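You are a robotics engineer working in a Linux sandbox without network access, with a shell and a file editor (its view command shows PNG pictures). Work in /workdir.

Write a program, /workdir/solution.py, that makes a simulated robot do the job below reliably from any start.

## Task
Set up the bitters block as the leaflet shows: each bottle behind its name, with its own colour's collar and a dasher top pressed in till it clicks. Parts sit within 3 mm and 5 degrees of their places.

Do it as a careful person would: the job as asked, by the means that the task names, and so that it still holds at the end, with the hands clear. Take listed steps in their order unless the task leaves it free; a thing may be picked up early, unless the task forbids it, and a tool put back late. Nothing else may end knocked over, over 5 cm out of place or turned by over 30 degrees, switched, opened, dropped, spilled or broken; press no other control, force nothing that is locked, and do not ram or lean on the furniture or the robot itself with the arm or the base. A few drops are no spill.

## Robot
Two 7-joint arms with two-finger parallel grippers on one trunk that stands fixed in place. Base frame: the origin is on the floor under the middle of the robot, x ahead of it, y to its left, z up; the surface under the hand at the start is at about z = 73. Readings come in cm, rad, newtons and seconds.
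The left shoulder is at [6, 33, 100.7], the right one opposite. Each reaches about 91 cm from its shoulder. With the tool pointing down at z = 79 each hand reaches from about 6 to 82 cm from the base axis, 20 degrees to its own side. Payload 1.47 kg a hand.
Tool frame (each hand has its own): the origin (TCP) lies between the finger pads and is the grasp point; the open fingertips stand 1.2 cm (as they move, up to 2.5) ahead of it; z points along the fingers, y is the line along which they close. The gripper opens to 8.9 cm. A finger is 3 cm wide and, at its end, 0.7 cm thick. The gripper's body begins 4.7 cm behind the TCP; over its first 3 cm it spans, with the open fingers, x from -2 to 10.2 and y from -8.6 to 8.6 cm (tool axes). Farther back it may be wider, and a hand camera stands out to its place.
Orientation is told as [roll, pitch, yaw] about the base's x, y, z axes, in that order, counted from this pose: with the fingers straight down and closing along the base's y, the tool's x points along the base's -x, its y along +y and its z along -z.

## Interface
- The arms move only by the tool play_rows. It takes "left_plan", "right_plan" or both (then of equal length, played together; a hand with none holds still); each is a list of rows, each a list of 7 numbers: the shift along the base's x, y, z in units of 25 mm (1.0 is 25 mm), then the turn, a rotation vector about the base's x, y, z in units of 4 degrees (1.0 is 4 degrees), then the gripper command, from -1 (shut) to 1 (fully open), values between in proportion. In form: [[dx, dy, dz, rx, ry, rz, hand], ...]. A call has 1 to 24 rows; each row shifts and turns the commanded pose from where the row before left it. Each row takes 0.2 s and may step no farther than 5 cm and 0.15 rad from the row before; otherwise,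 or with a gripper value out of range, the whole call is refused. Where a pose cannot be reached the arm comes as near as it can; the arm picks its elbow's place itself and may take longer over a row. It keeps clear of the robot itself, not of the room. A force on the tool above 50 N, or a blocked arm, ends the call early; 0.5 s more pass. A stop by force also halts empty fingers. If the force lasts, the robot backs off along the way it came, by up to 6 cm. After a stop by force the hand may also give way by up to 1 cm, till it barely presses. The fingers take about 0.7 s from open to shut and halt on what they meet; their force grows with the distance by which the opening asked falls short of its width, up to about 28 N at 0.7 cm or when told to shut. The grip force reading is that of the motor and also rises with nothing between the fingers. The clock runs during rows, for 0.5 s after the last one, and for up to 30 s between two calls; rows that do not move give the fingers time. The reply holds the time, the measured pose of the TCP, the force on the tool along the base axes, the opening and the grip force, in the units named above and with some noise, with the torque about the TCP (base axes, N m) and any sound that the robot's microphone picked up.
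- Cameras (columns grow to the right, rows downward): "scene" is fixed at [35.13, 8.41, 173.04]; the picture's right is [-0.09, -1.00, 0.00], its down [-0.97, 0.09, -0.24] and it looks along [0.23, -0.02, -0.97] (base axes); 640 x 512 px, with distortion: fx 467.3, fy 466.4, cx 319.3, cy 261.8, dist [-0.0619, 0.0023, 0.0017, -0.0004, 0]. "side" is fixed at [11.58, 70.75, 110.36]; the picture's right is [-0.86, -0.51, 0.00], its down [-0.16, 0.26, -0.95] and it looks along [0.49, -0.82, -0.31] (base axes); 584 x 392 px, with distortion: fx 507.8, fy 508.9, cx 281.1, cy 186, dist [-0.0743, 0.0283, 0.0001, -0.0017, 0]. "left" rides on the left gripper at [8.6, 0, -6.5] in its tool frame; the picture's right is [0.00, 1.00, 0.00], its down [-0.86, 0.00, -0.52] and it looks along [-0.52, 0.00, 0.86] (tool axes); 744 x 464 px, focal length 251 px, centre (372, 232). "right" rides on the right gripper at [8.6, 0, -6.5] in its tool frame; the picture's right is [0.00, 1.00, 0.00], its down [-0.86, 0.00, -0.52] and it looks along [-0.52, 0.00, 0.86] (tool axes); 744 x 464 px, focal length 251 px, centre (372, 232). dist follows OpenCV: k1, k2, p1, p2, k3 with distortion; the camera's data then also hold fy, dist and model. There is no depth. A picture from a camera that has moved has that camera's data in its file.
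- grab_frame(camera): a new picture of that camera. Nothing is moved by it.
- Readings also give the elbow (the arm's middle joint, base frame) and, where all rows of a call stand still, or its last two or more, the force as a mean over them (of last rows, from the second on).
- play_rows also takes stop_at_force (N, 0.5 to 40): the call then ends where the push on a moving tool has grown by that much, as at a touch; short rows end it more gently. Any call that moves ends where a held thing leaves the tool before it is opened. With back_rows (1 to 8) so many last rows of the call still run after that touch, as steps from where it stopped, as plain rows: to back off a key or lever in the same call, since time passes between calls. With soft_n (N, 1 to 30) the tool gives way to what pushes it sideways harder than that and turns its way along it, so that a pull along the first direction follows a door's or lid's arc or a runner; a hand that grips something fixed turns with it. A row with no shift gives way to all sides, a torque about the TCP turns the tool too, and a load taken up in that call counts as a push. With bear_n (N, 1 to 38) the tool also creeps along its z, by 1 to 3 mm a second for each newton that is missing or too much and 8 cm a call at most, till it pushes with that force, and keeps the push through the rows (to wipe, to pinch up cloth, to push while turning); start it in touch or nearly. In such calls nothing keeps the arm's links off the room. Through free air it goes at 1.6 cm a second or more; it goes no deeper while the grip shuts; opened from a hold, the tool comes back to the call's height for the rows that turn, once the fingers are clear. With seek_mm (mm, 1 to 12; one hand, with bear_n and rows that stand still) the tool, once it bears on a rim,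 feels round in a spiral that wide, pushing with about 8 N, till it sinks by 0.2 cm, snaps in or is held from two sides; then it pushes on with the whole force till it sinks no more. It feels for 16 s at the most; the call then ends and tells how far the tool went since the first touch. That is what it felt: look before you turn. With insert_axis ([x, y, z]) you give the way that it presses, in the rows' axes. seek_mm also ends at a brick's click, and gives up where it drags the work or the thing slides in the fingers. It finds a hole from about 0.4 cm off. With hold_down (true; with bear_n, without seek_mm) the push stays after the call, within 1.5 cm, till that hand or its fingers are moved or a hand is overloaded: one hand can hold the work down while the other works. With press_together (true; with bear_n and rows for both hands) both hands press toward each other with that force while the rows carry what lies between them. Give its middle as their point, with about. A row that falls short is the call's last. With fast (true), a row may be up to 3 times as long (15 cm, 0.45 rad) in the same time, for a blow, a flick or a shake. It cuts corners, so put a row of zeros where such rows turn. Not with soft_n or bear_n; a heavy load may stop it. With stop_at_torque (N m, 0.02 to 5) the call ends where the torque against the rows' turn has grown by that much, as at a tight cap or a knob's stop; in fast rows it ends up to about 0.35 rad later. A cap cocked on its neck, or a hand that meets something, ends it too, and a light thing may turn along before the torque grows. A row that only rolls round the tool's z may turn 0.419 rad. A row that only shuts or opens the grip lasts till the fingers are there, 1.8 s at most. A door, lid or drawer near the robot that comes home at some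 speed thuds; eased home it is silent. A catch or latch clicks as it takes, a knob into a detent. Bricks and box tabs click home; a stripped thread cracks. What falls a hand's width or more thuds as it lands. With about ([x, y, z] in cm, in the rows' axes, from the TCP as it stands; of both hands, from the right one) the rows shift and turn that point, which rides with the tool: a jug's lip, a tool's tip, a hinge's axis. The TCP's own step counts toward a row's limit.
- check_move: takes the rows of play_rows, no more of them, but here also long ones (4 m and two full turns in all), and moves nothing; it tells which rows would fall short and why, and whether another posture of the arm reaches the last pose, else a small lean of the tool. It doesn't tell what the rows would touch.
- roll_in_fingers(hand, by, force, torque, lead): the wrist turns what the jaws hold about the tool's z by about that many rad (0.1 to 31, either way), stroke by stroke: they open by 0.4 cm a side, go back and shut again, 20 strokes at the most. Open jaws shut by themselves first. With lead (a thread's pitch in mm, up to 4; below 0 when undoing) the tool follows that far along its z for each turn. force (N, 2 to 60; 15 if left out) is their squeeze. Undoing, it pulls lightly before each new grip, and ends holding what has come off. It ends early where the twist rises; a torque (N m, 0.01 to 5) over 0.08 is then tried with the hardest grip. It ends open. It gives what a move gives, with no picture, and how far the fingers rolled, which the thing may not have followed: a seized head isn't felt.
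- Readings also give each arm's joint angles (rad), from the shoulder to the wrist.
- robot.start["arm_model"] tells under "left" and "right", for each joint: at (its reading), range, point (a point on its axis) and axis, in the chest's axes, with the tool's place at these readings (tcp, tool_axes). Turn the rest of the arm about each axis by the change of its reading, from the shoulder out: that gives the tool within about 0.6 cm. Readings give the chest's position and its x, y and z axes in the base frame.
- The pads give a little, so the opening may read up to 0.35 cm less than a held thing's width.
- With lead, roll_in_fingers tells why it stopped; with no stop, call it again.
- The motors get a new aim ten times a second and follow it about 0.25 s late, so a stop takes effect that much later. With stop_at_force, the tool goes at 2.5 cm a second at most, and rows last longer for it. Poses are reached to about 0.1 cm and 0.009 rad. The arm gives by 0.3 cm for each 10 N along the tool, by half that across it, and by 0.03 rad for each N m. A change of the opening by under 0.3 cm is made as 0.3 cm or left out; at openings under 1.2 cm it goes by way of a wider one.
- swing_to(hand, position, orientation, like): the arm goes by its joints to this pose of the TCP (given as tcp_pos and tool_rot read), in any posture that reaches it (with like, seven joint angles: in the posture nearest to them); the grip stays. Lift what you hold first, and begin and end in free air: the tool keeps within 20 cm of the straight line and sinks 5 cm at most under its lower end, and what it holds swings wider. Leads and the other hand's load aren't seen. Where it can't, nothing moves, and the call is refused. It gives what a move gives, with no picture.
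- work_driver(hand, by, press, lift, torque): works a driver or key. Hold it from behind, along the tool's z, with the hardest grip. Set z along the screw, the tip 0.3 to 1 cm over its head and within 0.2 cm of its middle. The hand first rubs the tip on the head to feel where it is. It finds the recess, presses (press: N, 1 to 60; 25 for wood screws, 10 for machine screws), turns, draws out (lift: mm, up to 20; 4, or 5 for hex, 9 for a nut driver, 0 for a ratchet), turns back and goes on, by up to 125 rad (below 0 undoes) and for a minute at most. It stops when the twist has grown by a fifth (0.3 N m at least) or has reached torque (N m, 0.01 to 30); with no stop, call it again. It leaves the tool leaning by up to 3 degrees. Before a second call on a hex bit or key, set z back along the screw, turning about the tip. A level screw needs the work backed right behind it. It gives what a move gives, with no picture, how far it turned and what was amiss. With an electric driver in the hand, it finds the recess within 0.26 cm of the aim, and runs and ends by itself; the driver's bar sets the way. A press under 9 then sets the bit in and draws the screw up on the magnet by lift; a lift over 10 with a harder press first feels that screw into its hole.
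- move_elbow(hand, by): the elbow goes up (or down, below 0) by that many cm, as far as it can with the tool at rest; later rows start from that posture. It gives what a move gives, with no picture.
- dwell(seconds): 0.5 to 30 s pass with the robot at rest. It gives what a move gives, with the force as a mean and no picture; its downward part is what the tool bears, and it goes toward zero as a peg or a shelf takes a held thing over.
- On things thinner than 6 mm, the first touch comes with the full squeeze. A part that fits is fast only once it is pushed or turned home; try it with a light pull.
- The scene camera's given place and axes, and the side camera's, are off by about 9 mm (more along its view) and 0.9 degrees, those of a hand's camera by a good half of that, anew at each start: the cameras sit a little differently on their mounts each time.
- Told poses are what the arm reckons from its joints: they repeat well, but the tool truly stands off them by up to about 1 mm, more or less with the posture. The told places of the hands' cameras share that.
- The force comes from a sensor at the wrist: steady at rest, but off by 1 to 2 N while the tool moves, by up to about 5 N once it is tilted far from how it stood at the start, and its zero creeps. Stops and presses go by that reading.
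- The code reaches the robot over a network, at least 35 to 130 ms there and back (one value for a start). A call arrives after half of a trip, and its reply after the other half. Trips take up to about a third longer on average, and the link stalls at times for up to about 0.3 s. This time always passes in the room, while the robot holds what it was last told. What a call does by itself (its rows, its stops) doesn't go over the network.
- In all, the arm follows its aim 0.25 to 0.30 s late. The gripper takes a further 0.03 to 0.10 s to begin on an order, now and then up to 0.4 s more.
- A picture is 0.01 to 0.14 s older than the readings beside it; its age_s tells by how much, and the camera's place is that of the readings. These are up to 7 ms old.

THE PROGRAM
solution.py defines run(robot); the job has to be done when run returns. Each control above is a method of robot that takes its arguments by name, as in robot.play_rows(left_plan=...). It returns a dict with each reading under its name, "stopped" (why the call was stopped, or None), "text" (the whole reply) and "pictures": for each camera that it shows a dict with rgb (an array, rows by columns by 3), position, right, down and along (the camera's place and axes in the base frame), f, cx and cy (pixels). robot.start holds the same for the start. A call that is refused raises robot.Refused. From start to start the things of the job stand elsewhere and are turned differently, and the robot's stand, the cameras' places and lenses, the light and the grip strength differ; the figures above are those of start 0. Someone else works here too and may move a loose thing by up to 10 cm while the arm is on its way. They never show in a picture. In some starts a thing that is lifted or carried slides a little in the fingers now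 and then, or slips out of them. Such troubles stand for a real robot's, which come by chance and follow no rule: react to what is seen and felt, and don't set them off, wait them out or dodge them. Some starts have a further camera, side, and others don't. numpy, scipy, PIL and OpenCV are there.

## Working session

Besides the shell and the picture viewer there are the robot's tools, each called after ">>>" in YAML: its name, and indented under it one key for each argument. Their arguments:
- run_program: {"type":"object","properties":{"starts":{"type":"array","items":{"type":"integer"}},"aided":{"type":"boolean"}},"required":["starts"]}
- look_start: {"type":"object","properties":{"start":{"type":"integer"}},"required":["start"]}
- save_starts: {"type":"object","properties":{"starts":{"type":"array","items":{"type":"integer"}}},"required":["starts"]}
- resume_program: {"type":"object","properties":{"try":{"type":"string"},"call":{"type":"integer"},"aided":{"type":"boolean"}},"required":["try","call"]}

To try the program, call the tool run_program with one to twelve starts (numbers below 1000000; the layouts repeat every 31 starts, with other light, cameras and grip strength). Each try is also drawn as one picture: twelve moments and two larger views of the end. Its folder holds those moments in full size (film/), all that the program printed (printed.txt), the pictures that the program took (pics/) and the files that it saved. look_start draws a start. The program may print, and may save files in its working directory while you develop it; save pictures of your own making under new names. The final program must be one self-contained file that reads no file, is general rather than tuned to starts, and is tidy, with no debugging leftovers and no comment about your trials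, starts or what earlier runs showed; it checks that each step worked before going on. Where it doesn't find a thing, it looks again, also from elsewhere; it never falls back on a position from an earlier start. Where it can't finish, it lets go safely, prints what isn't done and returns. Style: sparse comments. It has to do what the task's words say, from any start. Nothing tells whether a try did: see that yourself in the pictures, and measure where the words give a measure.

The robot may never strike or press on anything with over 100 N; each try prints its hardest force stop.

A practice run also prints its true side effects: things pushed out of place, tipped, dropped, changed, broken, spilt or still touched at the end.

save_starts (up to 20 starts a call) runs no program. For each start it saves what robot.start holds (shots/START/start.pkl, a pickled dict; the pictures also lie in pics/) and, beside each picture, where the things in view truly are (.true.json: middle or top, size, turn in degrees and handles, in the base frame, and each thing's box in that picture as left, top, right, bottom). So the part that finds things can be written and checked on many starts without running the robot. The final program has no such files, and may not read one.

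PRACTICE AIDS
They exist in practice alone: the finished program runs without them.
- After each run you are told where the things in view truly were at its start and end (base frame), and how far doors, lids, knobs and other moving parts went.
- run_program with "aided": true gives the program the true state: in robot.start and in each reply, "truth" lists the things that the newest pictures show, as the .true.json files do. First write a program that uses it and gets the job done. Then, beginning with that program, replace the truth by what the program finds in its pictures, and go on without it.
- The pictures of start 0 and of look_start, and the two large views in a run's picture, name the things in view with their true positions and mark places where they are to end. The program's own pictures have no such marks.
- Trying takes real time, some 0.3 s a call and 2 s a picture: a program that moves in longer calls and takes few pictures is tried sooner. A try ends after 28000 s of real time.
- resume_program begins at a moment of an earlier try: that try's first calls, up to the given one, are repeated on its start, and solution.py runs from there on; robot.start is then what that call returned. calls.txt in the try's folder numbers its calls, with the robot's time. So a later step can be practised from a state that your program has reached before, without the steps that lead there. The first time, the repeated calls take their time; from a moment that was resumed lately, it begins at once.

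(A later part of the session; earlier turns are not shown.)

>>> run_program:
  starts: [40,41,42,43,44,45]
  aided: true

```text
start 40: the program ran to its end; ended at 993 s after 526 calls; force stops 0; side effects: none; picture: runs/021_start40/film.png
truly, at the start (base frame, cm): bitters block middle [66.2, -1.9, 75.0], turned -96.0 degrees; red dasher bottle middle [50.8, -18.1, 78.7], turned -66.0 degrees; red collar middle [56.5, 10.1, 73.6], turned 170.0 degrees; orange dasher bottle middle [72.7, 22.4, 78.7], turned -55.0 degrees; orange collar middle [40.8, 19.8, 73.6], turned -100.0 degrees; green dasher bottle middle [64.2, 20.3, 78.7], turned -64.0 degrees; green collar middle [56.9, -8.2, 73.6], turned -99.0 degrees; blue dasher bottle middle [68.4, -27.2, 78.7], turned -38.0 degrees; blue collar middle [47.6, 15.9, 73.6], turned 136.0 degrees; dasher top middle [39.5, 7.4, 75.7], turned -75.0 degrees; dasher top middle [40.7, 2.7, 75.7], turned -75.0 degrees; dasher top middle [41.9, -1.9, 75.7], turned -75.0 degrees; dasher top middle [43.1, -6.6, 75.7], turned -75.0 degrees; dasher drying rack middle [41.3, 0.4, 74.0], turned -75.0 degrees; tree arm middle [51.7, -38.4, 73.8], turned -88.0 degrees; tree arm middle [60.1, -38.3, 73.8], turned -93.0 degrees
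truly, at the end (base frame, cm): bitters block middle [66.2, -1.9, 75.0], turned -96.0 degrees; red dasher bottle middle [67.3, 9.1, 80.1], turned 7.0 degrees; red collar middle [67.3, 9.0, 83.6], turned -133.0 degrees; orange dasher bottle middle [66.6, 1.7, 80.1], turned -86.0 degrees; orange collar middle [66.6, 1.7, 83.6], turned -175.0 degrees; green dasher bottle middle [65.8, -5.6, 80.1], turned -50.0 degrees; green collar middle [65.8, -5.7, 83.6], turned -86.0 degrees; blue dasher bottle middle [65.0, -13.0, 80.1], turned 34.0 degrees; blue collar middle [65.1, -13.1, 83.6], turned 178.0 degrees; dasher top middle [67.3, 9.1, 86.5], turned -155.0 degrees; dasher top middle [66.6, 1.7, 86.5], turned 140.0 degrees; dasher top middle [65.8, -5.6, 86.5], turned -50.0 degrees; dasher top middle [65.0, -13.0, 86.5], turned -66.0 degrees; tree arm middle [51.7, -38.4, 73.8], turned -88.0 degrees; tree arm middle [60.1, -38.3, 73.8], turned -93.0 degrees; tree arm middle [51.4, -54.2, 73.8], turned -91.0 degrees
Trouble: dropped on purpose.
Trouble: dropped on purpose.
Trouble: dropped on purpose.
Trouble: dropped on purpose.
Trouble: dropped on purpose.
Trouble: dropped on purpose.
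Trouble: dropped on purpose.
Trouble: dropped on purpose.
Trouble: the blue top is no longer where it was.
The bitters block is set up.

start 41: the program ran to its end; ended at 923 s after 499 calls; force stops 0; side effects: none; picture: runs/021_start41/film.png
truly, at the start (base frame, cm): bitters block middle [72.7, -1.3, 75.0], turned -86.0 degrees; red dasher bottle middle [61.9, -14.7, 78.7], turned -98.0 degrees; red collar middle [63.9, 15.7, 73.6], turned -74.0 degrees; orange dasher bottle middle [75.0, 25.5, 78.7], turned -74.0 degrees; orange collar middle [51.8, 24.1, 73.6], turned -93.0 degrees; green dasher bottle middle [61.8, 23.8, 78.7], turned 123.0 degrees; green collar middle [53.2, 7.0, 73.6], turned 164.0 degrees; blue dasher bottle middle [72.0, -26.4, 78.7], turned -50.0 degrees; blue collar middle [47.2, 8.0, 73.6], turned -57.0 degrees; dasher top middle [53.2, -6.0, 75.7], turned -99.0 degrees; dasher top middle [52.4, -10.8, 75.7], turned -99.0 degrees; dasher top middle [51.7, -15.5, 75.7], turned -99.0 degrees; dasher top middle [51.0, -20.3, 75.7], turned -99.0 degrees; dasher drying rack middle [52.1, -13.1, 74.0], turned -99.0 degrees; tree arm middle [56.7, -38.3, 73.8], turned -88.0 degrees; tree arm middle [65.1, -38.3, 73.8], turned -93.0 degrees
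truly, at the end (base frame, cm): bitters block middle [72.7, -1.3, 75.0], turned -86.0 degrees; red dasher bottle middle [72.0, 9.7, 80.1], turned -61.0 degrees; red collar middle [72.0, 9.7, 83.6], turned -24.0 degrees; orange dasher bottle middle [72.5, 2.4, 80.1], turned -106.0 degrees; orange collar middle [72.5, 2.4, 83.6], turned -79.0 degrees; green dasher bottle middle [73.1, -5.0, 80.1], turned 152.0 degrees; green collar middle [73.0, -5.0, 83.6], turned 105.0 degrees; blue dasher bottle middle [73.5, -12.3, 80.1], turned 24.0 degrees; blue collar middle [73.6, -12.4, 83.6], turned 19.0 degrees; dasher top middle [72.0, 9.7, 86.5], turned 13.0 degrees; dasher top middle [72.5, 2.4, 86.5], turned -171.0 degrees; dasher top middle [73.1, -5.0, 86.5], turned 22.0 degrees; dasher top middle [73.5, -12.3, 86.5], turned 47.0 degrees; tree arm middle [56.7, -38.3, 73.8], turned -88.0 degrees; tree arm middle [56.4, -54.2, 73.8], turned -91.0 degrees; tree arm middle [65.1, -38.3, 73.8], turned -93.0 degrees
Trouble: the blue bottle did not go in.
Trouble: dropped on purpose.
Trouble: dropped on purpose.
Trouble: dropped on purpose.
Trouble: dropped on purpose.
Trouble: dropped on purpose.
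Trouble: dropped on purpose.
Trouble: dropped on purpose.
Trouble: dropped on purpose.
The bitters block is set up.

start 42: the program ran to its end; ended at 1008 s after 521 calls; force stops 0; side effects: none; picture: runs/021_start42/film.png
truly, at the start (base frame, cm): bitters block middle [63.3, -3.2, 75.0], turned -90.0 degrees; red dasher bottle middle [58.9, -24.0, 78.7], turned -86.0 degrees; red collar middle [46.0, 8.8, 73.6], turned -96.0 degrees; orange dasher bottle middle [73.0, 21.0, 78.7], turned -77.0 degrees; orange collar middle [49.1, 24.2, 73.6], turned -68.0 degrees; green dasher bottle middle [63.6, 23.3, 78.7], turned -44.0 degrees; green collar middle [55.4, 6.7, 73.6], turned -88.0 degrees; blue dasher bottle middle [66.3, -27.8, 78.7], turned -15.0 degrees; blue collar middle [57.0, 16.3, 73.6], turned -114.0 degrees; dasher top middle [50.7, -7.1, 75.7], turned -109.0 degrees; dasher top middle [49.1, -11.7, 75.7], turned -109.0 degrees; dasher top middle [47.5, -16.2, 75.7], turned -109.0 degrees; dasher top middle [46.0, -20.7, 75.7], turned -109.0 degrees; dasher drying rack middle [48.3, -13.9, 74.0], turned -109.0 degrees; tree arm middle [51.7, -38.4, 73.8], turned -88.0 degrees; tree arm middle [60.1, -38.3, 73.8], turned -93.0 degrees
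truly, at the end (base frame, cm): bitters block middle [63.3, -3.2, 75.0], turned -90.0 degrees; red dasher bottle middle [63.4, 8.0, 80.1], turned -26.0 degrees; red collar middle [63.4, 7.9, 83.6], turned -171.0 degrees; orange dasher bottle middle [63.4, 0.5, 80.1], turned -120.0 degrees; orange collar middle [63.4, 0.5, 83.6], turned -51.0 degrees; green dasher bottle middle [63.4, -6.8, 80.1], turned -27.0 degrees; green collar middle [63.4, -6.7, 83.6], turned -81.0 degrees; blue dasher bottle middle [63.4, -14.2, 80.1], turned 0.0 degrees; blue collar middle [63.5, -14.2, 83.6], turned -52.0 degrees; dasher top middle [63.4, 8.0, 86.5], turned 40.0 degrees; dasher top middle [63.4, 0.5, 86.5], turned 25.0 degrees; dasher top middle [63.4, -6.8, 86.5], turned 44.0 degrees; dasher top middle [63.4, -14.2, 86.5], turned 125.0 degrees; tree arm middle [51.7, -38.4, 73.8], turned -88.0 degrees; tree arm middle [60.1, -38.3, 73.8], turned -93.0 degrees; tree arm middle [51.4, -54.2, 73.8], turned -91.0 degrees
Trouble: dropped on purpose.
Trouble: dropped on purpose.
Trouble: dropped on purpose.
Trouble: dropped on purpose.
Trouble: dropped on purpose.
Trouble: dropped on purpose.
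Trouble: dropped on purpose.
The bitters block is set up.

start 43: the program ran to its end; ended at 940 s after 514 calls; force stops 0; side effects: none; picture: runs/021_start43/film.png
truly, at the start (base frame, cm): bitters block middle [65.7, 10.5, 75.0], turned -104.0 degrees; red dasher bottle middle [52.8, -15.9, 78.7], turned -75.0 degrees; red collar middle [47.5, 20.1, 73.6], turned -109.0 degrees; orange dasher bottle middle [68.6, 34.3, 78.7], turned -49.0 degrees; orange collar middle [38.5, 28.5, 73.6], turned -112.0 degrees; green dasher bottle middle [59.5, 35.1, 78.7], turned -31.0 degrees; green collar middle [53.6, 15.9, 73.6], turned 133.0 degrees; blue dasher bottle middle [64.9, -11.2, 78.7], turned -114.0 degrees; blue collar middle [51.1, 31.8, 73.6], turned -109.0 degrees; dasher top middle [49.3, 5.7, 75.7], turned -103.0 degrees; dasher top middle [48.2, 1.0, 75.7], turned -103.0 degrees; dasher top middle [47.1, -3.7, 75.7], turned -103.0 degrees; dasher top middle [46.0, -8.3, 75.7], turned -103.0 degrees; dasher drying rack middle [47.7, -1.3, 74.0], turned -103.0 degrees; tree arm middle [51.7, -28.4, 73.8], turned -88.0 degrees
truly, at the end (base frame, cm): bitters block middle [65.7, 10.5, 75.0], turned -104.0 degrees; red dasher bottle middle [68.5, 21.2, 80.1], turned 0.0 degrees; red collar middle [68.5, 21.2, 83.6], turned -5.0 degrees; orange dasher bottle middle [66.7, 14.2, 80.1], turned -125.0 degrees; orange collar middle [66.7, 14.2, 83.6], turned 142.0 degrees; green dasher bottle middle [64.9, 6.9, 80.1], turned -121.0 degrees; green collar middle [64.9, 6.9, 83.6], turned 42.0 degrees; blue dasher bottle middle [63.0, -0.3, 80.1], turned -131.0 degrees; blue collar middle [63.0, -0.3, 83.6], turned 174.0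 degrees; dasher top middle [68.5, 21.2, 86.5], turned 109.0 degrees; dasher top middle [66.7, 14.2, 86.5], turned 16.0 degrees; dasher top middle [64.9, 6.9, 86.5], turned 155.0 degrees; dasher top middle [63.0, -0.3, 86.5], turned -133.0 degrees; tree arm middle [51.4, -44.2, 73.8], turned -91.0 degrees; tree arm middle [60.6, -44.2, 73.8], turned -87.0 degrees; tree arm middle [51.7, -28.4, 73.8], turned -88.0 degrees
Trouble: dropped on purpose.
Trouble: dropped on purpose.
Trouble: the red top is no longer where it was.
Trouble: dropped on purpose.
Trouble: dropped on purpose.
Trouble: dropped on purpose.
Trouble: dropped on purpose.
Trouble: dropped on purpose.
Trouble: dropped on purpose.
The bitters block is set up.

start 44: the program ran to its end; ended at 2219 s after 1041 calls; force stops 0; side effects: none; picture: runs/021_start44/film.png
truly, at the start (base frame, cm): bitters block middle [68.1, -9.7, 75.0], turned -105.0 degrees; red dasher bottle middle [63.0, -31.0, 78.7], turned -88.0 degrees; red collar middle [56.1, 0.4, 73.6], turned -94.0 degrees; orange dasher bottle middle [75.6, 15.9, 78.7], turned -53.0 degrees; orange collar middle [48.1, 2.5, 73.6], turned 140.0 degrees; green dasher bottle middle [64.9, 15.2, 78.7], turned -11.0 degrees; green collar middle [53.1, -19.8, 73.6], turned -78.0 degrees; blue dasher bottle middle [71.6, -34.3, 78.7], turned -169.0 degrees; blue collar middle [53.3, 10.0, 73.6], turned -110.0 degrees; dasher top middle [45.7, -7.4, 75.7], turned -83.0 degrees; dasher top middle [46.3, -12.2, 75.7], turned -83.0 degrees; dasher top middle [46.9, -17.0, 75.7], turned -83.0 degrees; dasher top middle [47.5, -21.7, 75.7], turned -83.0 degrees; dasher drying rack middle [46.6, -14.6, 74.0], turned -83.0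 degrees; tree arm middle [56.7, -48.3, 73.8], turned -88.0 degrees
truly, at the end (base frame, cm): bitters block middle [68.1, -9.7, 75.0], turned -105.0 degrees; red dasher bottle middle [71.1, 1.0, 80.1], turned -89.0 degrees; red collar middle [71.0, 1.0, 83.6], turned -154.0 degrees; orange dasher bottle middle [69.1, -6.1, 80.1], turned -110.0 degrees; orange collar middle [69.1, -6.1, 83.6], turned -171.0 degrees; green dasher bottle middle [67.3, -13.2, 80.1], turned 18.0 degrees; green collar middle [67.2, -13.2, 83.6], turned -105.0 degrees; blue dasher bottle middle [65.2, -20.3, 80.1], turned -135.0 degrees; blue collar middle [65.2, -20.3, 83.6], turned -158.0 degrees; dasher top middle [71.1, 1.0, 86.5], turned -58.0 degrees; dasher top middle [69.1, -6.1, 86.5], turned 16.0 degrees; dasher top middle [65.2, -20.3, 86.5], turned 23.0 degrees; dasher top middle [46.6, -17.4, 75.7], turned -97.0 degrees; tree arm middle [56.7, -48.3, 73.8], turned -88.0 degrees; tree arm middle [65.1, -48.3, 73.8], turned -93.0 degrees; tree arm middle [56.4, -64.2, 73.8], turned -91.0 degrees
Trouble: dropped on purpose.
Trouble: dropped on purpose.
Trouble: dropped on purpose.
Trouble: the orange top is not in the fingers.
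Trouble: the orange top is out of reach.
Trouble: dropped on purpose.
Trouble: dropped on purpose.
Trouble: the green top is not in the fingers.
Trouble: the green top is not in the fingers.
Trouble: the green top is not in the fingers.
Trouble: the green top is not in the fingers.
Trouble: the green top is not in the fingers.
Trouble: the green top is not in the fingers.
Trouble: the green top is not in the fingers.
Trouble: the green top is not in the fingers.
Trouble: the green top is not in the fingers.
Trouble: the blue top is no longer where it was.
Trouble: the blue top is no longer where it was.
Trouble: dropped on purpose.
Trouble: dropped on purpose.
Trouble: the blue top is not in the fingers.
Trouble: the orange top is not in the fingers.
Trouble: dropped on purpose.
Trouble: the orange top is not in the fingers.
Trouble: the green top is not in the fingers.
Trouble: the green top is not in the fingers.
Trouble: the green top is not in the fingers.
Trouble: the green top is not in the fingers.
Trouble: the green top is not in the fingers.
Trouble: the green top is not in the fingers.
Trouble: the green top is out of reach.
Giving up: a step is left unfinished.
Not done: green top.

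start 45: the program ran to its end; ended at 2226 s after 1053 calls; force stops 0; side effects: none; picture: runs/021_start45/film.png
truly, at the start (base frame, cm): bitters block middle [66.9, 4.8, 75.0], turned -79.0 degrees; red dasher bottle middle [62.8, -16.8, 78.7], turned 91.0 degrees; red collar middle [49.9, 14.0, 73.6], turned -175.0 degrees; orange dasher bottle middle [71.7, 26.0, 78.7], turned -78.0 degrees; orange collar middle [52.0, 30.9, 73.6], turned 21.0 degrees; green dasher bottle middle [60.9, 30.7, 78.7], turned -53.0 degrees; green collar middle [55.5, 15.9, 73.6], turned -76.0 degrees; blue dasher bottle middle [72.3, -17.8, 78.7], turned -50.0 degrees; blue collar middle [49.8, 21.8, 73.6], turned -101.0 degrees; dasher top middle [47.7, 5.8, 75.7], turned -96.0 degrees; dasher top middle [47.2, 1.1, 75.7], turned -96.0 degrees; dasher top middle [46.7, -3.7, 75.7], turned -96.0 degrees; dasher top middle [46.2, -8.5, 75.7], turned -96.0 degrees; dasher drying rack middle [46.9, -1.3, 74.0], turned -96.0 degrees; tree arm middle [56.7, -33.3, 73.8], turned -88.0 degrees; tree arm middle [65.1, -33.3, 73.8], turned -93.0 degrees
truly, at the end (base frame, cm): bitters block middle [66.9, 4.8, 75.0], turned -78.0 degrees; red dasher bottle middle [64.8, 15.7, 80.1], turned 76.0 degrees; red collar middle [64.8, 15.8, 83.6], turned -131.0 degrees; orange dasher bottle middle [66.2, 8.5, 80.1], turned -91.0 degrees; orange collar middle [66.2, 8.5, 83.6], turned -37.0 degrees; green dasher bottle middle [67.8, 1.2, 80.1], turned -38.0 degrees; green collar middle [67.8, 1.1, 83.6], turned -152.0 degrees; blue dasher bottle middle [69.3, -6.2, 80.1], turned -19.0 degrees; blue collar middle [69.3, -6.3, 83.6], turned -96.0 degrees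; dasher top middle [9.3, -19.9, 5.8], turned -123.0 degrees; dasher top middle [66.4, 12.2, 78.2], turned 84.0 degrees; dasher top middle [67.8, 1.2, 86.5], turned -116.0 degrees; dasher top middle [46.1, 14.4, 74.2], turned -111.0 degrees; tree arm middle [56.4, -49.2, 73.8], turned -91.0 degrees; tree arm middle [56.7, -33.3, 73.8], turned -88.0 degrees; tree arm middle [65.6, -49.1, 73.8], turned -87.0 degrees
Trouble: dropped on purpose.
Trouble: dropped on purpose.
Trouble: the red top is no longer where it was.
Trouble: the red top is no longer where it was.
Trouble: the red top is no longer where it was.
Trouble: the red top is nowhere to be seen.
Trouble: dropped on purpose.
Trouble: dropped on purpose.
Trouble: the orange top is not in the fingers.
Trouble: the orange top did not go in.
Trouble: the orange top is no longer where it was.
Trouble: the orange top is out of reach.
Trouble: dropped on purpose.
Trouble: dropped on purpose.
Trouble: dropped on purpose.
Trouble: the blue top is no longer where it was.
Trouble: dropped on purpose.
Trouble: the blue top is no longer where it was.
Trouble: the blue top is no longer where it was.
Trouble: the red top is out of reach.
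Trouble: the orange top is out of reach.
Trouble: the blue top is no longer where it was.
Giving up: a step is left unfinished.
Not done: red top, orange top, blue top.
```

```bash
cd /workdir; grep -c DRAW runs/021_*/log.txt; grep -h "DRAW\|drawn" runs/021_start4[0-3]/log.txt | cut -c1-100 | paste - - | head -30; echo; awk '/DROP|DRAW|drawn|TROUBLE attempt|SEARCH|picked|inserted|pressed/ || (/ sight .* top/) || (/ in hand/)' runs/021_start45/log.txt | awk '$1>280 && $1<700' | sed -E 's/ \([0-9.]+s\)$//; s/q \(\[([0-9.]+)[^)]*\)/q\1/; s/  +/ /g' | cut -c1-140
```

```text
runs/021_start40/log.txt:0
runs/021_start41/log.txt:1
runs/021_start42/log.txt:1
runs/021_start43/log.txt:2
runs/021_start44/log.txt:1
runs/021_start45/log.txt:1
 667.5 DRAW green top 14.8 right -15 -3 room 2.0	 689.5  drawn room 5.1 (23.7s)
 520.8 DRAW orange top 17.5 right 165 -9 room 2.4	 542.6  drawn room 3.7 (22.1s)
 553.4 DRAW orange top 15.4 right 150 -9 room 3.1	 572.7  drawn room 4.1 (15.3s)
 850.4 DRAW blue top 18.3 right 165 -9 room 1.3	 869.8  drawn room 4.8 (18.2s)

 282.6 picked True [-1.08 0. 2.86]
 290.5 in hand [-1.07 0. 2.85] axis [ 0.35 -0. -0.94] q0.95 err [-0.04 -0.02 0. ] tilt 0/0
 297.8 inserted True
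 306.4 sight red top 0.42 [47.65 5.87 73.6 ] rack q0.72 err [-0.05 0.07 -0. ] tilt 0/0
 307.9 sight red top 0.28 [47.69 5.9 73.6 ] rack q0.58 err [-0.01 0.1 -0. ] tilt 0/0
 312.6 picked True [-1.9 -0. 4.02]
 319.5 DROP red top k 0 from [50.76 5.91 74.55]
 319.5 TROUBLE attempt dropped on purpose
 322.1 SEARCH red top
 330.1 sight red top 0.29 [50.88 6.27 73.51] None q0.67 err [ 0.02 0.06 -0.07] tilt 67/65
 340.5 sight red top 0.36 [50.88 6.14 73.51] None q0.66 err [ 0.02 -0.06 -0.07] tilt 67/65
 340.5 sight red top 0.36 [50.88 6.15 73.51] None q0.66 err [ 0.02 -0.06 -0.07] tilt 67/65
 342.2 sight red top 0.13 [50.77 6.26 73.51] None q0.47 err [-0.05 -0.07 -0.07] tilt 67/65
 342.2 sight red top 0.13 [50.77 6.26 73.51] None q0.46 err [-0.05 -0.07 -0.07] tilt 67/65
 346.8 picked True [-3.14 0. 2.2 ]
 356.6 DROP red top k 0 from [50.78 6.97 74.75]
 356.6 TROUBLE attempt dropped on purpose
 359.2 SEARCH red top
 369.9 sight red top -0.05 [53.06 3.93 73.51] None q0.37 err [-0.04 0.1 0.13] tilt 67/120
 375.0 sight red top 0.00 [52.59 4. 73.51] None q0.41 err [-0.4 0.32 0.13] tilt 67/120
 382.0 sight red top 0.05 [52.95 3.48 73.51] None q0.43 err [0.07 0.02 0.13] tilt 67/120
 389.8 sight red top 0.02 [52.77 3.71 74.25] None q0.42 err [-0.02 0.05 0.05] tilt 90/120
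 398.6 sight red top 0.08 [52.95 3.68 73.51] None q0.46 err [-0.01 0.06 0.13] tilt 67/120
 408.3 sight red top 0.07 [53.3 4.4 74.25] None q0.45 err [-0.08 0.09 0.05] tilt 90/120
 415.0 sight red top 0.09 [52.01 3.72 73.51] None q0.59 err [-0.8 0.38 0.13] tilt 67/120
 422.7 sight red top 0.15 [52.52 3.73 73.51] None q0.53 err [-0.39 0.19 0.13] tilt 67/120
 422.7 sight red top 0.17 [52.55 3.71 73.51] None q0.53 err [-0.35 0.18 0.13] tilt 67/120
 424.4 sight red top -0.07 [52.25 3.98 73.51] None q0.46 err [-0.65 0.46 0.13] tilt 67/120
 424.4 TROUBLE attempt the red top is no longer where it was
 427.5 SEARCH red top
 435.0 sight red top -0.01 [61.81 1.91 78.25] None q0.42 err [ 8.5 -2.35 4.05] tilt 90/120
 441.0 sight red top -0.02 [66.84 -4.35 77. ] None q0.41 err [12.24 -6.95 4.9 ] tilt 0/120
 448.2 sight red top 0.00 [52.81 3.71 74.25] None q0.49 err [0.01 0.03 0.05] tilt 90/120
 456.1 sight red top -0.01 [52.78 3.7 74.25] None q0.43 err [0.01 0.06 0.05] tilt 90/120
 465.0 sight red top -0.06 [67.05 -4.43 77. ] None q0.42 err [12.45 -7.03 4.9 ] tilt 0/120
 473.3 sight red top -0.07 [66.69 -6.38 77. ] None q0.43 err [12.09 -8.98 4.9 ] tilt 0/120
 482.5 sight red top 0.00 [55.41 1.03 73.51] None q0.44 err [-0.17 0.09 0.13] tilt 67/120
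 490.6 sight red top 0.00 [52.93 3.44 75.08] None q0.53 err [ 0.09 -0.07 0.17] tilt 110/120
 498.5 sight red top 0.03 [52.44 2.91 74.25] None q0.49 err [-0.1 -0.11 0.05] tilt 90/120
 506.8 sight red top 0.19 [52.4 2.79 74.25] None q0.63 err [-0.1 0.04 0.05] tilt 90/120
 514.1 sight red top 0.44 [52.76 3.56 74.25] None q0.74 err [0.07 0.1 0.05] tilt 90/120
 514.1 sight red top 0.44 [52.76 3.56 74.25] None q0.74 err [0.07 0.1 0.05] tilt 90/120
 515.8 sight red top 0.09 [47.47 -7.68 74.7 ] None q0.62 err [1.27 0.82 1.1 ] tilt 0/0
 515.8 sight red top 0.34 [47.48 -7.67 74.7 ] None q0.64 err [1.28 0.83 1.1 ] tilt 0/0
 518.1 picked False 
 522.6 sight red top -0.00 [47.53 -8.08 74.7 ] None q0.54 err [1.33 0.42 1.1 ] tilt 0/0
 522.6 TROUBLE attempt the red top is no longer where it was
 522.6 SEARCH red top
 540.1 sight red top -0.01 [63.87 -5.46 78.25] None q0.43 err [10.16 -9.96 4.05] tilt 90/120
 547.6 sight red top 0.12 [52.99 3.92 74.25] None q0.58 err [0.11 0.12 0.05] tilt 90/120
 555.6 sight red top 0.08 [52.93 3.99 74.25] None q0.6 err [0.03 0.17 0.05] tilt 90/120
 564.7 sight red top 0.03 [53. 4.11 73.51] None q0.57 err [-0.11 0.28 0.13] tilt 67/120
 577.8 sight red top 0.32 [52.67 3.79 74.25] None q0.62 err [-0.17 0.03 0.05] tilt 90/120
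 577.8 sight red top 0.30 [52.67 3.79 74.25] None q0.6 err [-0.18 0.04 0.05] tilt 90/120
 579.5 sight red top 0.02 [52.58 4. 74.25] None q0.4 err [-0.26 0.25 0.05] tilt 90/120
 579.5 sight red top 0.03 [52.23 4.13 74.25] None q0.45 err [-0.58 0.43 0.05] tilt 90/120
 586.2 picked True [-3.09 -0. 1.87]
 594.7 in hand [-4.06 -0.01 1.95] axis [ 1. 0. -0.08] q0.62 err [ 0. 0.01 -1.29] tilt 0/30
 600.0 inserted True
 602.2 sight red top -0.87 [64.8 15.56 84.4 ] red bottle q0.32 err [17.6 14.46 10.8 ] tilt 0/0
 602.2 TROUBLE attempt the red top is no longer where it was
 602.2 SEARCH red top
 612.0 sight red top 0.05 [67.66 -3.44 77. ] None q0.53 err [20.46 -4.54 3.4 ] tilt 0/0
 617.3 sight red top 0.05 [67.66 -3.44 77. ] None q0.45 err [20.46 -4.54 3.4 ] tilt 0/0
 624.0 sight red top 0.05 [67.67 -3.43 77. ] None q0.49 err [20.47 -4.53 3.4 ] tilt 0/0
 631.0 sight red top -0.00 [74. -7.1 78.25] None q0.48 err [25.33 -3.65 2.55] tilt 90/0
 636.9 sight red top -0.04 [48.14 -3.66 74.7 ] None q0.52 err [1.54 0.14 1.1 ] tilt 0/0
 644.4 sight red top -0.05 [48.29 -3.6 74.7 ] None q0.41 err [1.69 0.2 1.1 ] tilt 0/0
 654.1 sight red top -0.09 [66.76 -4.44 77. ] None q0.38 err [20.16 -0.64 3.4 ] tilt 0/0
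 663.4 sight red top 0.00 [64.93 -6.67 77. ] None q0.45 err [18.33 -2.87 3.4 ] tilt 0/0
 670.5 sight red top 0.03 [62.53 -1.47 77.51] None q0.42 err [15.55 -0.65 2.63] tilt 67/0
 680.6 sight red top 0.05 [67.17 -4.51 77. ] None q0.43 err [20.57 -0.71 3.4 ] tilt 0/0
 689.8 sight red top 0.05 [67.17 -4.51 77. ] None q0.43 err [20.57 -0.71 3.4 ] tilt 0/0
```

```bash
cd /workdir && for s in 40 41 42 43 44 45; do echo -n "$s: "; awk '/DROP/{d=1} d&&/ sight .* top/&&/err/{match($0,/tilt [0-9]+\/[0-9]+/); printf "%s  ", substr($0,RSTART+5,RLENGTH-5); d=0}' runs/021_start$s/log.txt; echo; done; awk '/DROP|DRAW|drawn|TROUBLE attempt|SEARCH|picked|inserted|pressed/ || (/ sight .* top/) || (/ in hand/) || (/PLAN/ && !/inf/)' runs/021_start44/log.txt | awk '$1>440 && $1<900' | sed -E 's/ \([0-9.]+s\)$//; s/q \(\[([0-9.]+)[^)]*\)/q\1/; s/  +/ /g' | cut -c1-130 | head -90
```

```text
40: 90/90  90/90  90/90  67/64  67/66  86/90  90/90  67/65  
41: 90/90  67/66  90/90  67/66  90/90  67/65  67/66  90/90  
42: 67/66  90/90  67/65  67/66  110/120  0/0  67/66  
43: 67/66  67/90  67/66  67/65  90/90  0/0  0/0  67/66  
44: 67/66  90/90  90/79  90/90  90/90  90/90  90/90  90/120  
45: 67/65  67/120  90/90  67/0  90/90  90/90  67/66  90/90  
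 442.2 picked True [-1.82 0.01 4.09]
 450.1 DROP orange top k 0 from [43.31 -7.1 75.59]
 450.1 TROUBLE attempt dropped on purpose
 452.9 SEARCH orange top
 463.5 sight orange top 0.07 [44.56 -6.57 75.95] None q0.46 err [-1.51 -1.16 -0.15] tilt 90/79
 469.2 sight orange top 0.06 [45.74 -7.29 73.6 ] rack q0.44 err [-0.16 0.21 -0.4 ] tilt 0/79
 476.1 sight orange top 0.05 [45.75 -7.28 73.6 ] rack q0.45 err [-0.15 0.22 -0.4 ] tilt 0/79
 482.2 sight orange top 0.05 [44.04 -7.38 75.95] None q0.43 err [-0.2 1.41 -0.15] tilt 90/79
 489.6 sight orange top 0.03 [45.65 -7.46 73.6 ] rack q0.49 err [-0.25 0.04 -0.4 ] tilt 0/79
 496.6 sight orange top 0.04 [45.68 -7.52 73.6 ] rack q0.54 err [-0.22 -0.02 -0.4 ] tilt 0/79
 504.0 sight orange top 0.08 [46.42 -7.27 74.7 ] None q0.54 err [0.52 0.23 0.7 ] tilt 0/79
 504.0 PLAN orange top to orange bottle tilt 0: 0.4 left w 2.48 heading 15 slant 26
 511.3 sight orange top 0.25 [46.22 -7.33 74.7 ] None q0.55 err [0.32 0.17 0.7 ] tilt 0/79
 511.3 sight orange top 0.26 [46.22 -7.34 74.7 ] None q0.56 err [0.32 0.16 0.7 ] tilt 0/79
 513.0 sight orange top 0.07 [46.17 -7.32 74.7 ] None q0.44 err [0.27 0.18 0.7 ] tilt 0/79
 513.0 sight orange top -0.01 [46.05 -7.35 74.7 ] None q0.43 err [0.15 0.15 0.7 ] tilt 0/79
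 519.5 TROUBLE attempt the orange top is not in the fingers
 522.8 SEARCH orange top
 539.7 sight orange top 0.20 [ 63.02 -18.54 77. ] None q0.58 err [15.62 3.46 3.4 ] tilt 0/0
 539.7 TROUBLE attempt the orange top is out of reach
 539.7 PLAN green top to green bottle tilt 0: 0.7 right w 2.48 heading 90 slant 20
 545.8 sight green top 0.40 [ 46.86 -17.19 73.6 ] rack q0.7 err [ 0.06 0.01 -0. ] tilt 0/0
 545.8 sight orange top 0.25 [ 63.19 -18.32 77. ] None q0.55 err [15.79 3.68 3.4 ] tilt 0/0
 547.5 sight green top 0.31 [ 46.97 -17.09 73.6 ] rack q0.61 err [ 0.17 0.11 -0. ] tilt 0/0
 547.5 sight orange top 0.21 [ 63.2 -18.46 77. ] None q0.51 err [15.8 3.54 3.4 ] tilt 0/0
 553.3 picked True [-1.57 -0. 4.08]
 564.3 DROP green top k 0 from [ 43.82 -15.67 75.28]
 564.3 TROUBLE attempt dropped on purpose
 567.1 SEARCH green top
 575.7 sight green top 0.25 [ 38.47 -17.31 74.25] None q0.63 err [ 0.08 -0.02 0.05] tilt 90/90
 575.7 PLAN green top to green bottle tilt 0: 4.6 left w 2.48 heading -174 slant 60
 590.2 sight green top 0.26 [ 38.45 -17.07 74.25] None q0.56 err [0.08 0.08 0.05] tilt 90/90
 590.2 sight green top 0.27 [ 38.44 -17.06 74.25] None q0.57 err [0.08 0.07 0.05] tilt 90/90
 592.1 sight green top 0.32 [ 38.4 -17.25 74.25] None q0.62 err [0.01 0.16 0.05] tilt 90/90
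 592.1 sight green top 0.29 [ 38.41 -17.26 74.25] None q0.59 err [0.01 0.16 0.05] tilt 90/90
 596.6 picked True [-2.57 -0. 3.58]
 610.2 DROP green top k 0 from [49.22 -9.24 74.31]
 610.2 TROUBLE attempt dropped on purpose
 613.2 SEARCH green top
 631.0 sight orange top 0.18 [50.67 -7.4 74.25] None q0.71 err [-0.06 0.04 0.05] tilt 90/90
 631.0 sight green top 0.08 [45.11 -6.1 75.95] None q0.59 err [-1.23 -0.35 -0.15] tilt 90/77
 639.2 sight orange top 0.44 [50.71 -7.44 74.25] None q0.74 err [ 0.08 -0.07 0.05] tilt 90/90
 639.2 sight green top 0.07 [45.72 -7.54 73.6 ] rack q0.65 err [-0.18 0.26 -0.4 ] tilt 0/77
 648.7 sight orange top 0.44 [50.72 -7.33 74.25] None q0.74 err [0.01 0.1 0.05] tilt 90/90
 648.7 sight green top 0.08 [45.76 -7.52 73.6 ] rack q0.49 err [-0.14 0.28 -0.4 ] tilt 0/77
 657.2 sight orange top 0.56 [50.73 -7.49 74.25] None q0.86 err [ 0.01 -0.05 0.05] tilt 90/90
 657.2 sight green top 0.11 [44.8 -6.03 75.95] None q0.61 err [-0.3 -0.17 -0.15] tilt 90/77
 665.6 sight orange top 0.42 [50.7 -7.43 74.25] None q0.72 err [-0.05 0.03 0.05] tilt 90/90
 665.6 sight green top 0.09 [45.58 -7.47 73.6 ] rack q0.58 err [-0.32 0.33 -0.4 ] tilt 0/77
 665.6 PLAN green top to green bottle tilt 0: 22.6 right w 2.48 heading -68 slant 90
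 665.6 PLAN green top to rack tilt 0: 22.2 right w 2.48 heading -68 slant 85
 665.6 PLAN green top to None tilt 67: 11.2 right w 2.48 heading 112 slant -100
 665.6 DRAW green top 18.0 right 90 -9 room 1.0
 674.3 sight green top 0.49 [44.73 -6.13 75.95] None q0.79 err [-0.05 -0.11 -0.15] tilt 90/77
 674.3 sight orange top 0.48 [50.69 -7.43 74.25] None q0.78 err [ 0.03 -0.04 0.05] tilt 90/90
 674.3 sight green top 0.47 [44.73 -6.14 75.95] None q0.77 err [-0.05 -0.11 -0.15] tilt 90/77
 676.2 sight green top 0.27 [44.87 -6.02 75.95] None q0.57 err [-0.01 -0.05 -0.15] tilt 90/77
 676.2 sight orange top 0.47 [50.78 -7.41 74.25] None q0.77 err [0.07 0.02 0.05] tilt 90/90
 676.2 sight green top 0.29 [44.89 -6.01 75.95] None q0.59 err [-0.03 -0.06 -0.15] tilt 90/77
 686.8 drawn room 2.9
 686.8 SEARCH green top
 692.3 sight orange top 0.47 [50.65 -7.44 74.25] None q0.77 err [-0.02 -0.04 0.05] tilt 90/90
 697.4 sight orange top 0.43 [50.64 -7.42 74.25] None q0.73 err [-0.08 0.02 0.05] tilt 90/90
 697.4 sight green top 0.08 [ 44.87 -18.15 73. ] None q0.53 err [-0.73 -0.85 -0.6 ] tilt 0/0
 705.8 sight orange top 0.41 [50.69 -7.45 74.25] None q0.71 err [-0.01 -0.03 0.05] tilt 90/90
 705.8 sight green top 0.07 [ 44.85 -18.17 73. ] None q0.53 err [-0.75 -0.87 -0.6 ] tilt 0/0
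 713.2 sight orange top 0.47 [50.67 -7.38 74.25] None q0.77 err [-0.03 0.04 0.05] tilt 90/90
 713.2 sight green top 0.05 [ 63.09 -18.37 77. ] None q0.68 err [ 11.19 -12.67 4.9 ] tilt 0/90
 721.4 sight orange top 0.45 [50.71 -7.41 74.25] None q0.75 err [0. 0.02 0.05] tilt 90/90
 721.4 sight green top 0.15 [ 45.78 -16.8 74.7 ] None q0.56 err [0.18 0.5 1.1 ] tilt 0/0
 721.4 PLAN green top to green bottle tilt 0: 0.6 right w 2.48 heading -45 slant 20
 728.9 sight green top 0.07 [ 45.42 -16.96 74.7 ] None q0.57 err [-0.18 0.34 1.1 ] tilt 0/0
 728.9 sight orange top 0.34 [50.57 -7.43 74.25] None q0.64 err [ 0. -0.1 0.05] tilt 90/90
 728.9 sight green top 0.16 [ 45.26 -16.97 74.7 ] None q0.5 err [-0.34 0.33 1.1 ] tilt 0/0
 731.6 sight green top 0.07 [ 45.47 -17.17 74.7 ] None q0.59 err [-0.13 0.13 1.1 ] tilt 0/0
 731.6 sight orange top 0.25 [50.7 -7.47 74.25] None q0.55 err [ 0.03 -0.07 0.05] tilt 90/90
 731.6 sight green top 0.02 [ 45.44 -17.27 74.7 ] None q0.43 err [-0.16 0.03 1.1 ] tilt 0/0
 738.3 TROUBLE attempt the green top is not in the fingers
 741.3 SEARCH green top
 743.5 sight orange top 0.42 [50.68 -7.48 74.25] None q0.72 err [-0.06 -0.03 0.05] tilt 90/90
 748.7 sight green top 0.06 [ 45.84 -17. 72.55] rack q0.59 err [ 0.36 0.47 -1.06] tilt 6/0
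 756.7 sight orange top 0.35 [50.63 -7.5 74.25] None q0.65 err [ 0.03 -0.15 0.05] tilt 90/90
 756.7 sight green top 0.03 [ 62.47 -19. 77. ] None q0.54 err [16.87 -1.7 3.4 ] tilt 0/0
 765.7 sight green top 0.06 [44.93 -2.67 73. ] None q0.54 err [-0.87 0.33 -1. ] tilt 0/77
 775.5 sight green top 0.11 [ 45.63 -17.3 74.7 ] None q0.54 err [0.03 0. 1.1 ] tilt 0/0
 784.0 sight orange top 0.48 [50.77 -7.42 74.25] None q0.78 err [0.04 0.03 0.05] tilt 90/90
 784.0 sight green top 0.07 [ 45.79 -17.53 73.67] rack q0.6 err [0.1 0.1 0.04] tilt 9/0
 784.0 PLAN green top to green bottle tilt 0: 0.7 right w 2.48 heading 90 slant 20
 793.5 sight green top 0.42 [ 45.69 -17.01 74.7 ] None q0.72 err [0.09 0.29 1.1 ] tilt 0/0
 793.5 sight orange top 0.38 [50.69 -7.4 74.25] None q0.68 err [0.01 0.01 0.05] tilt 90/90
```

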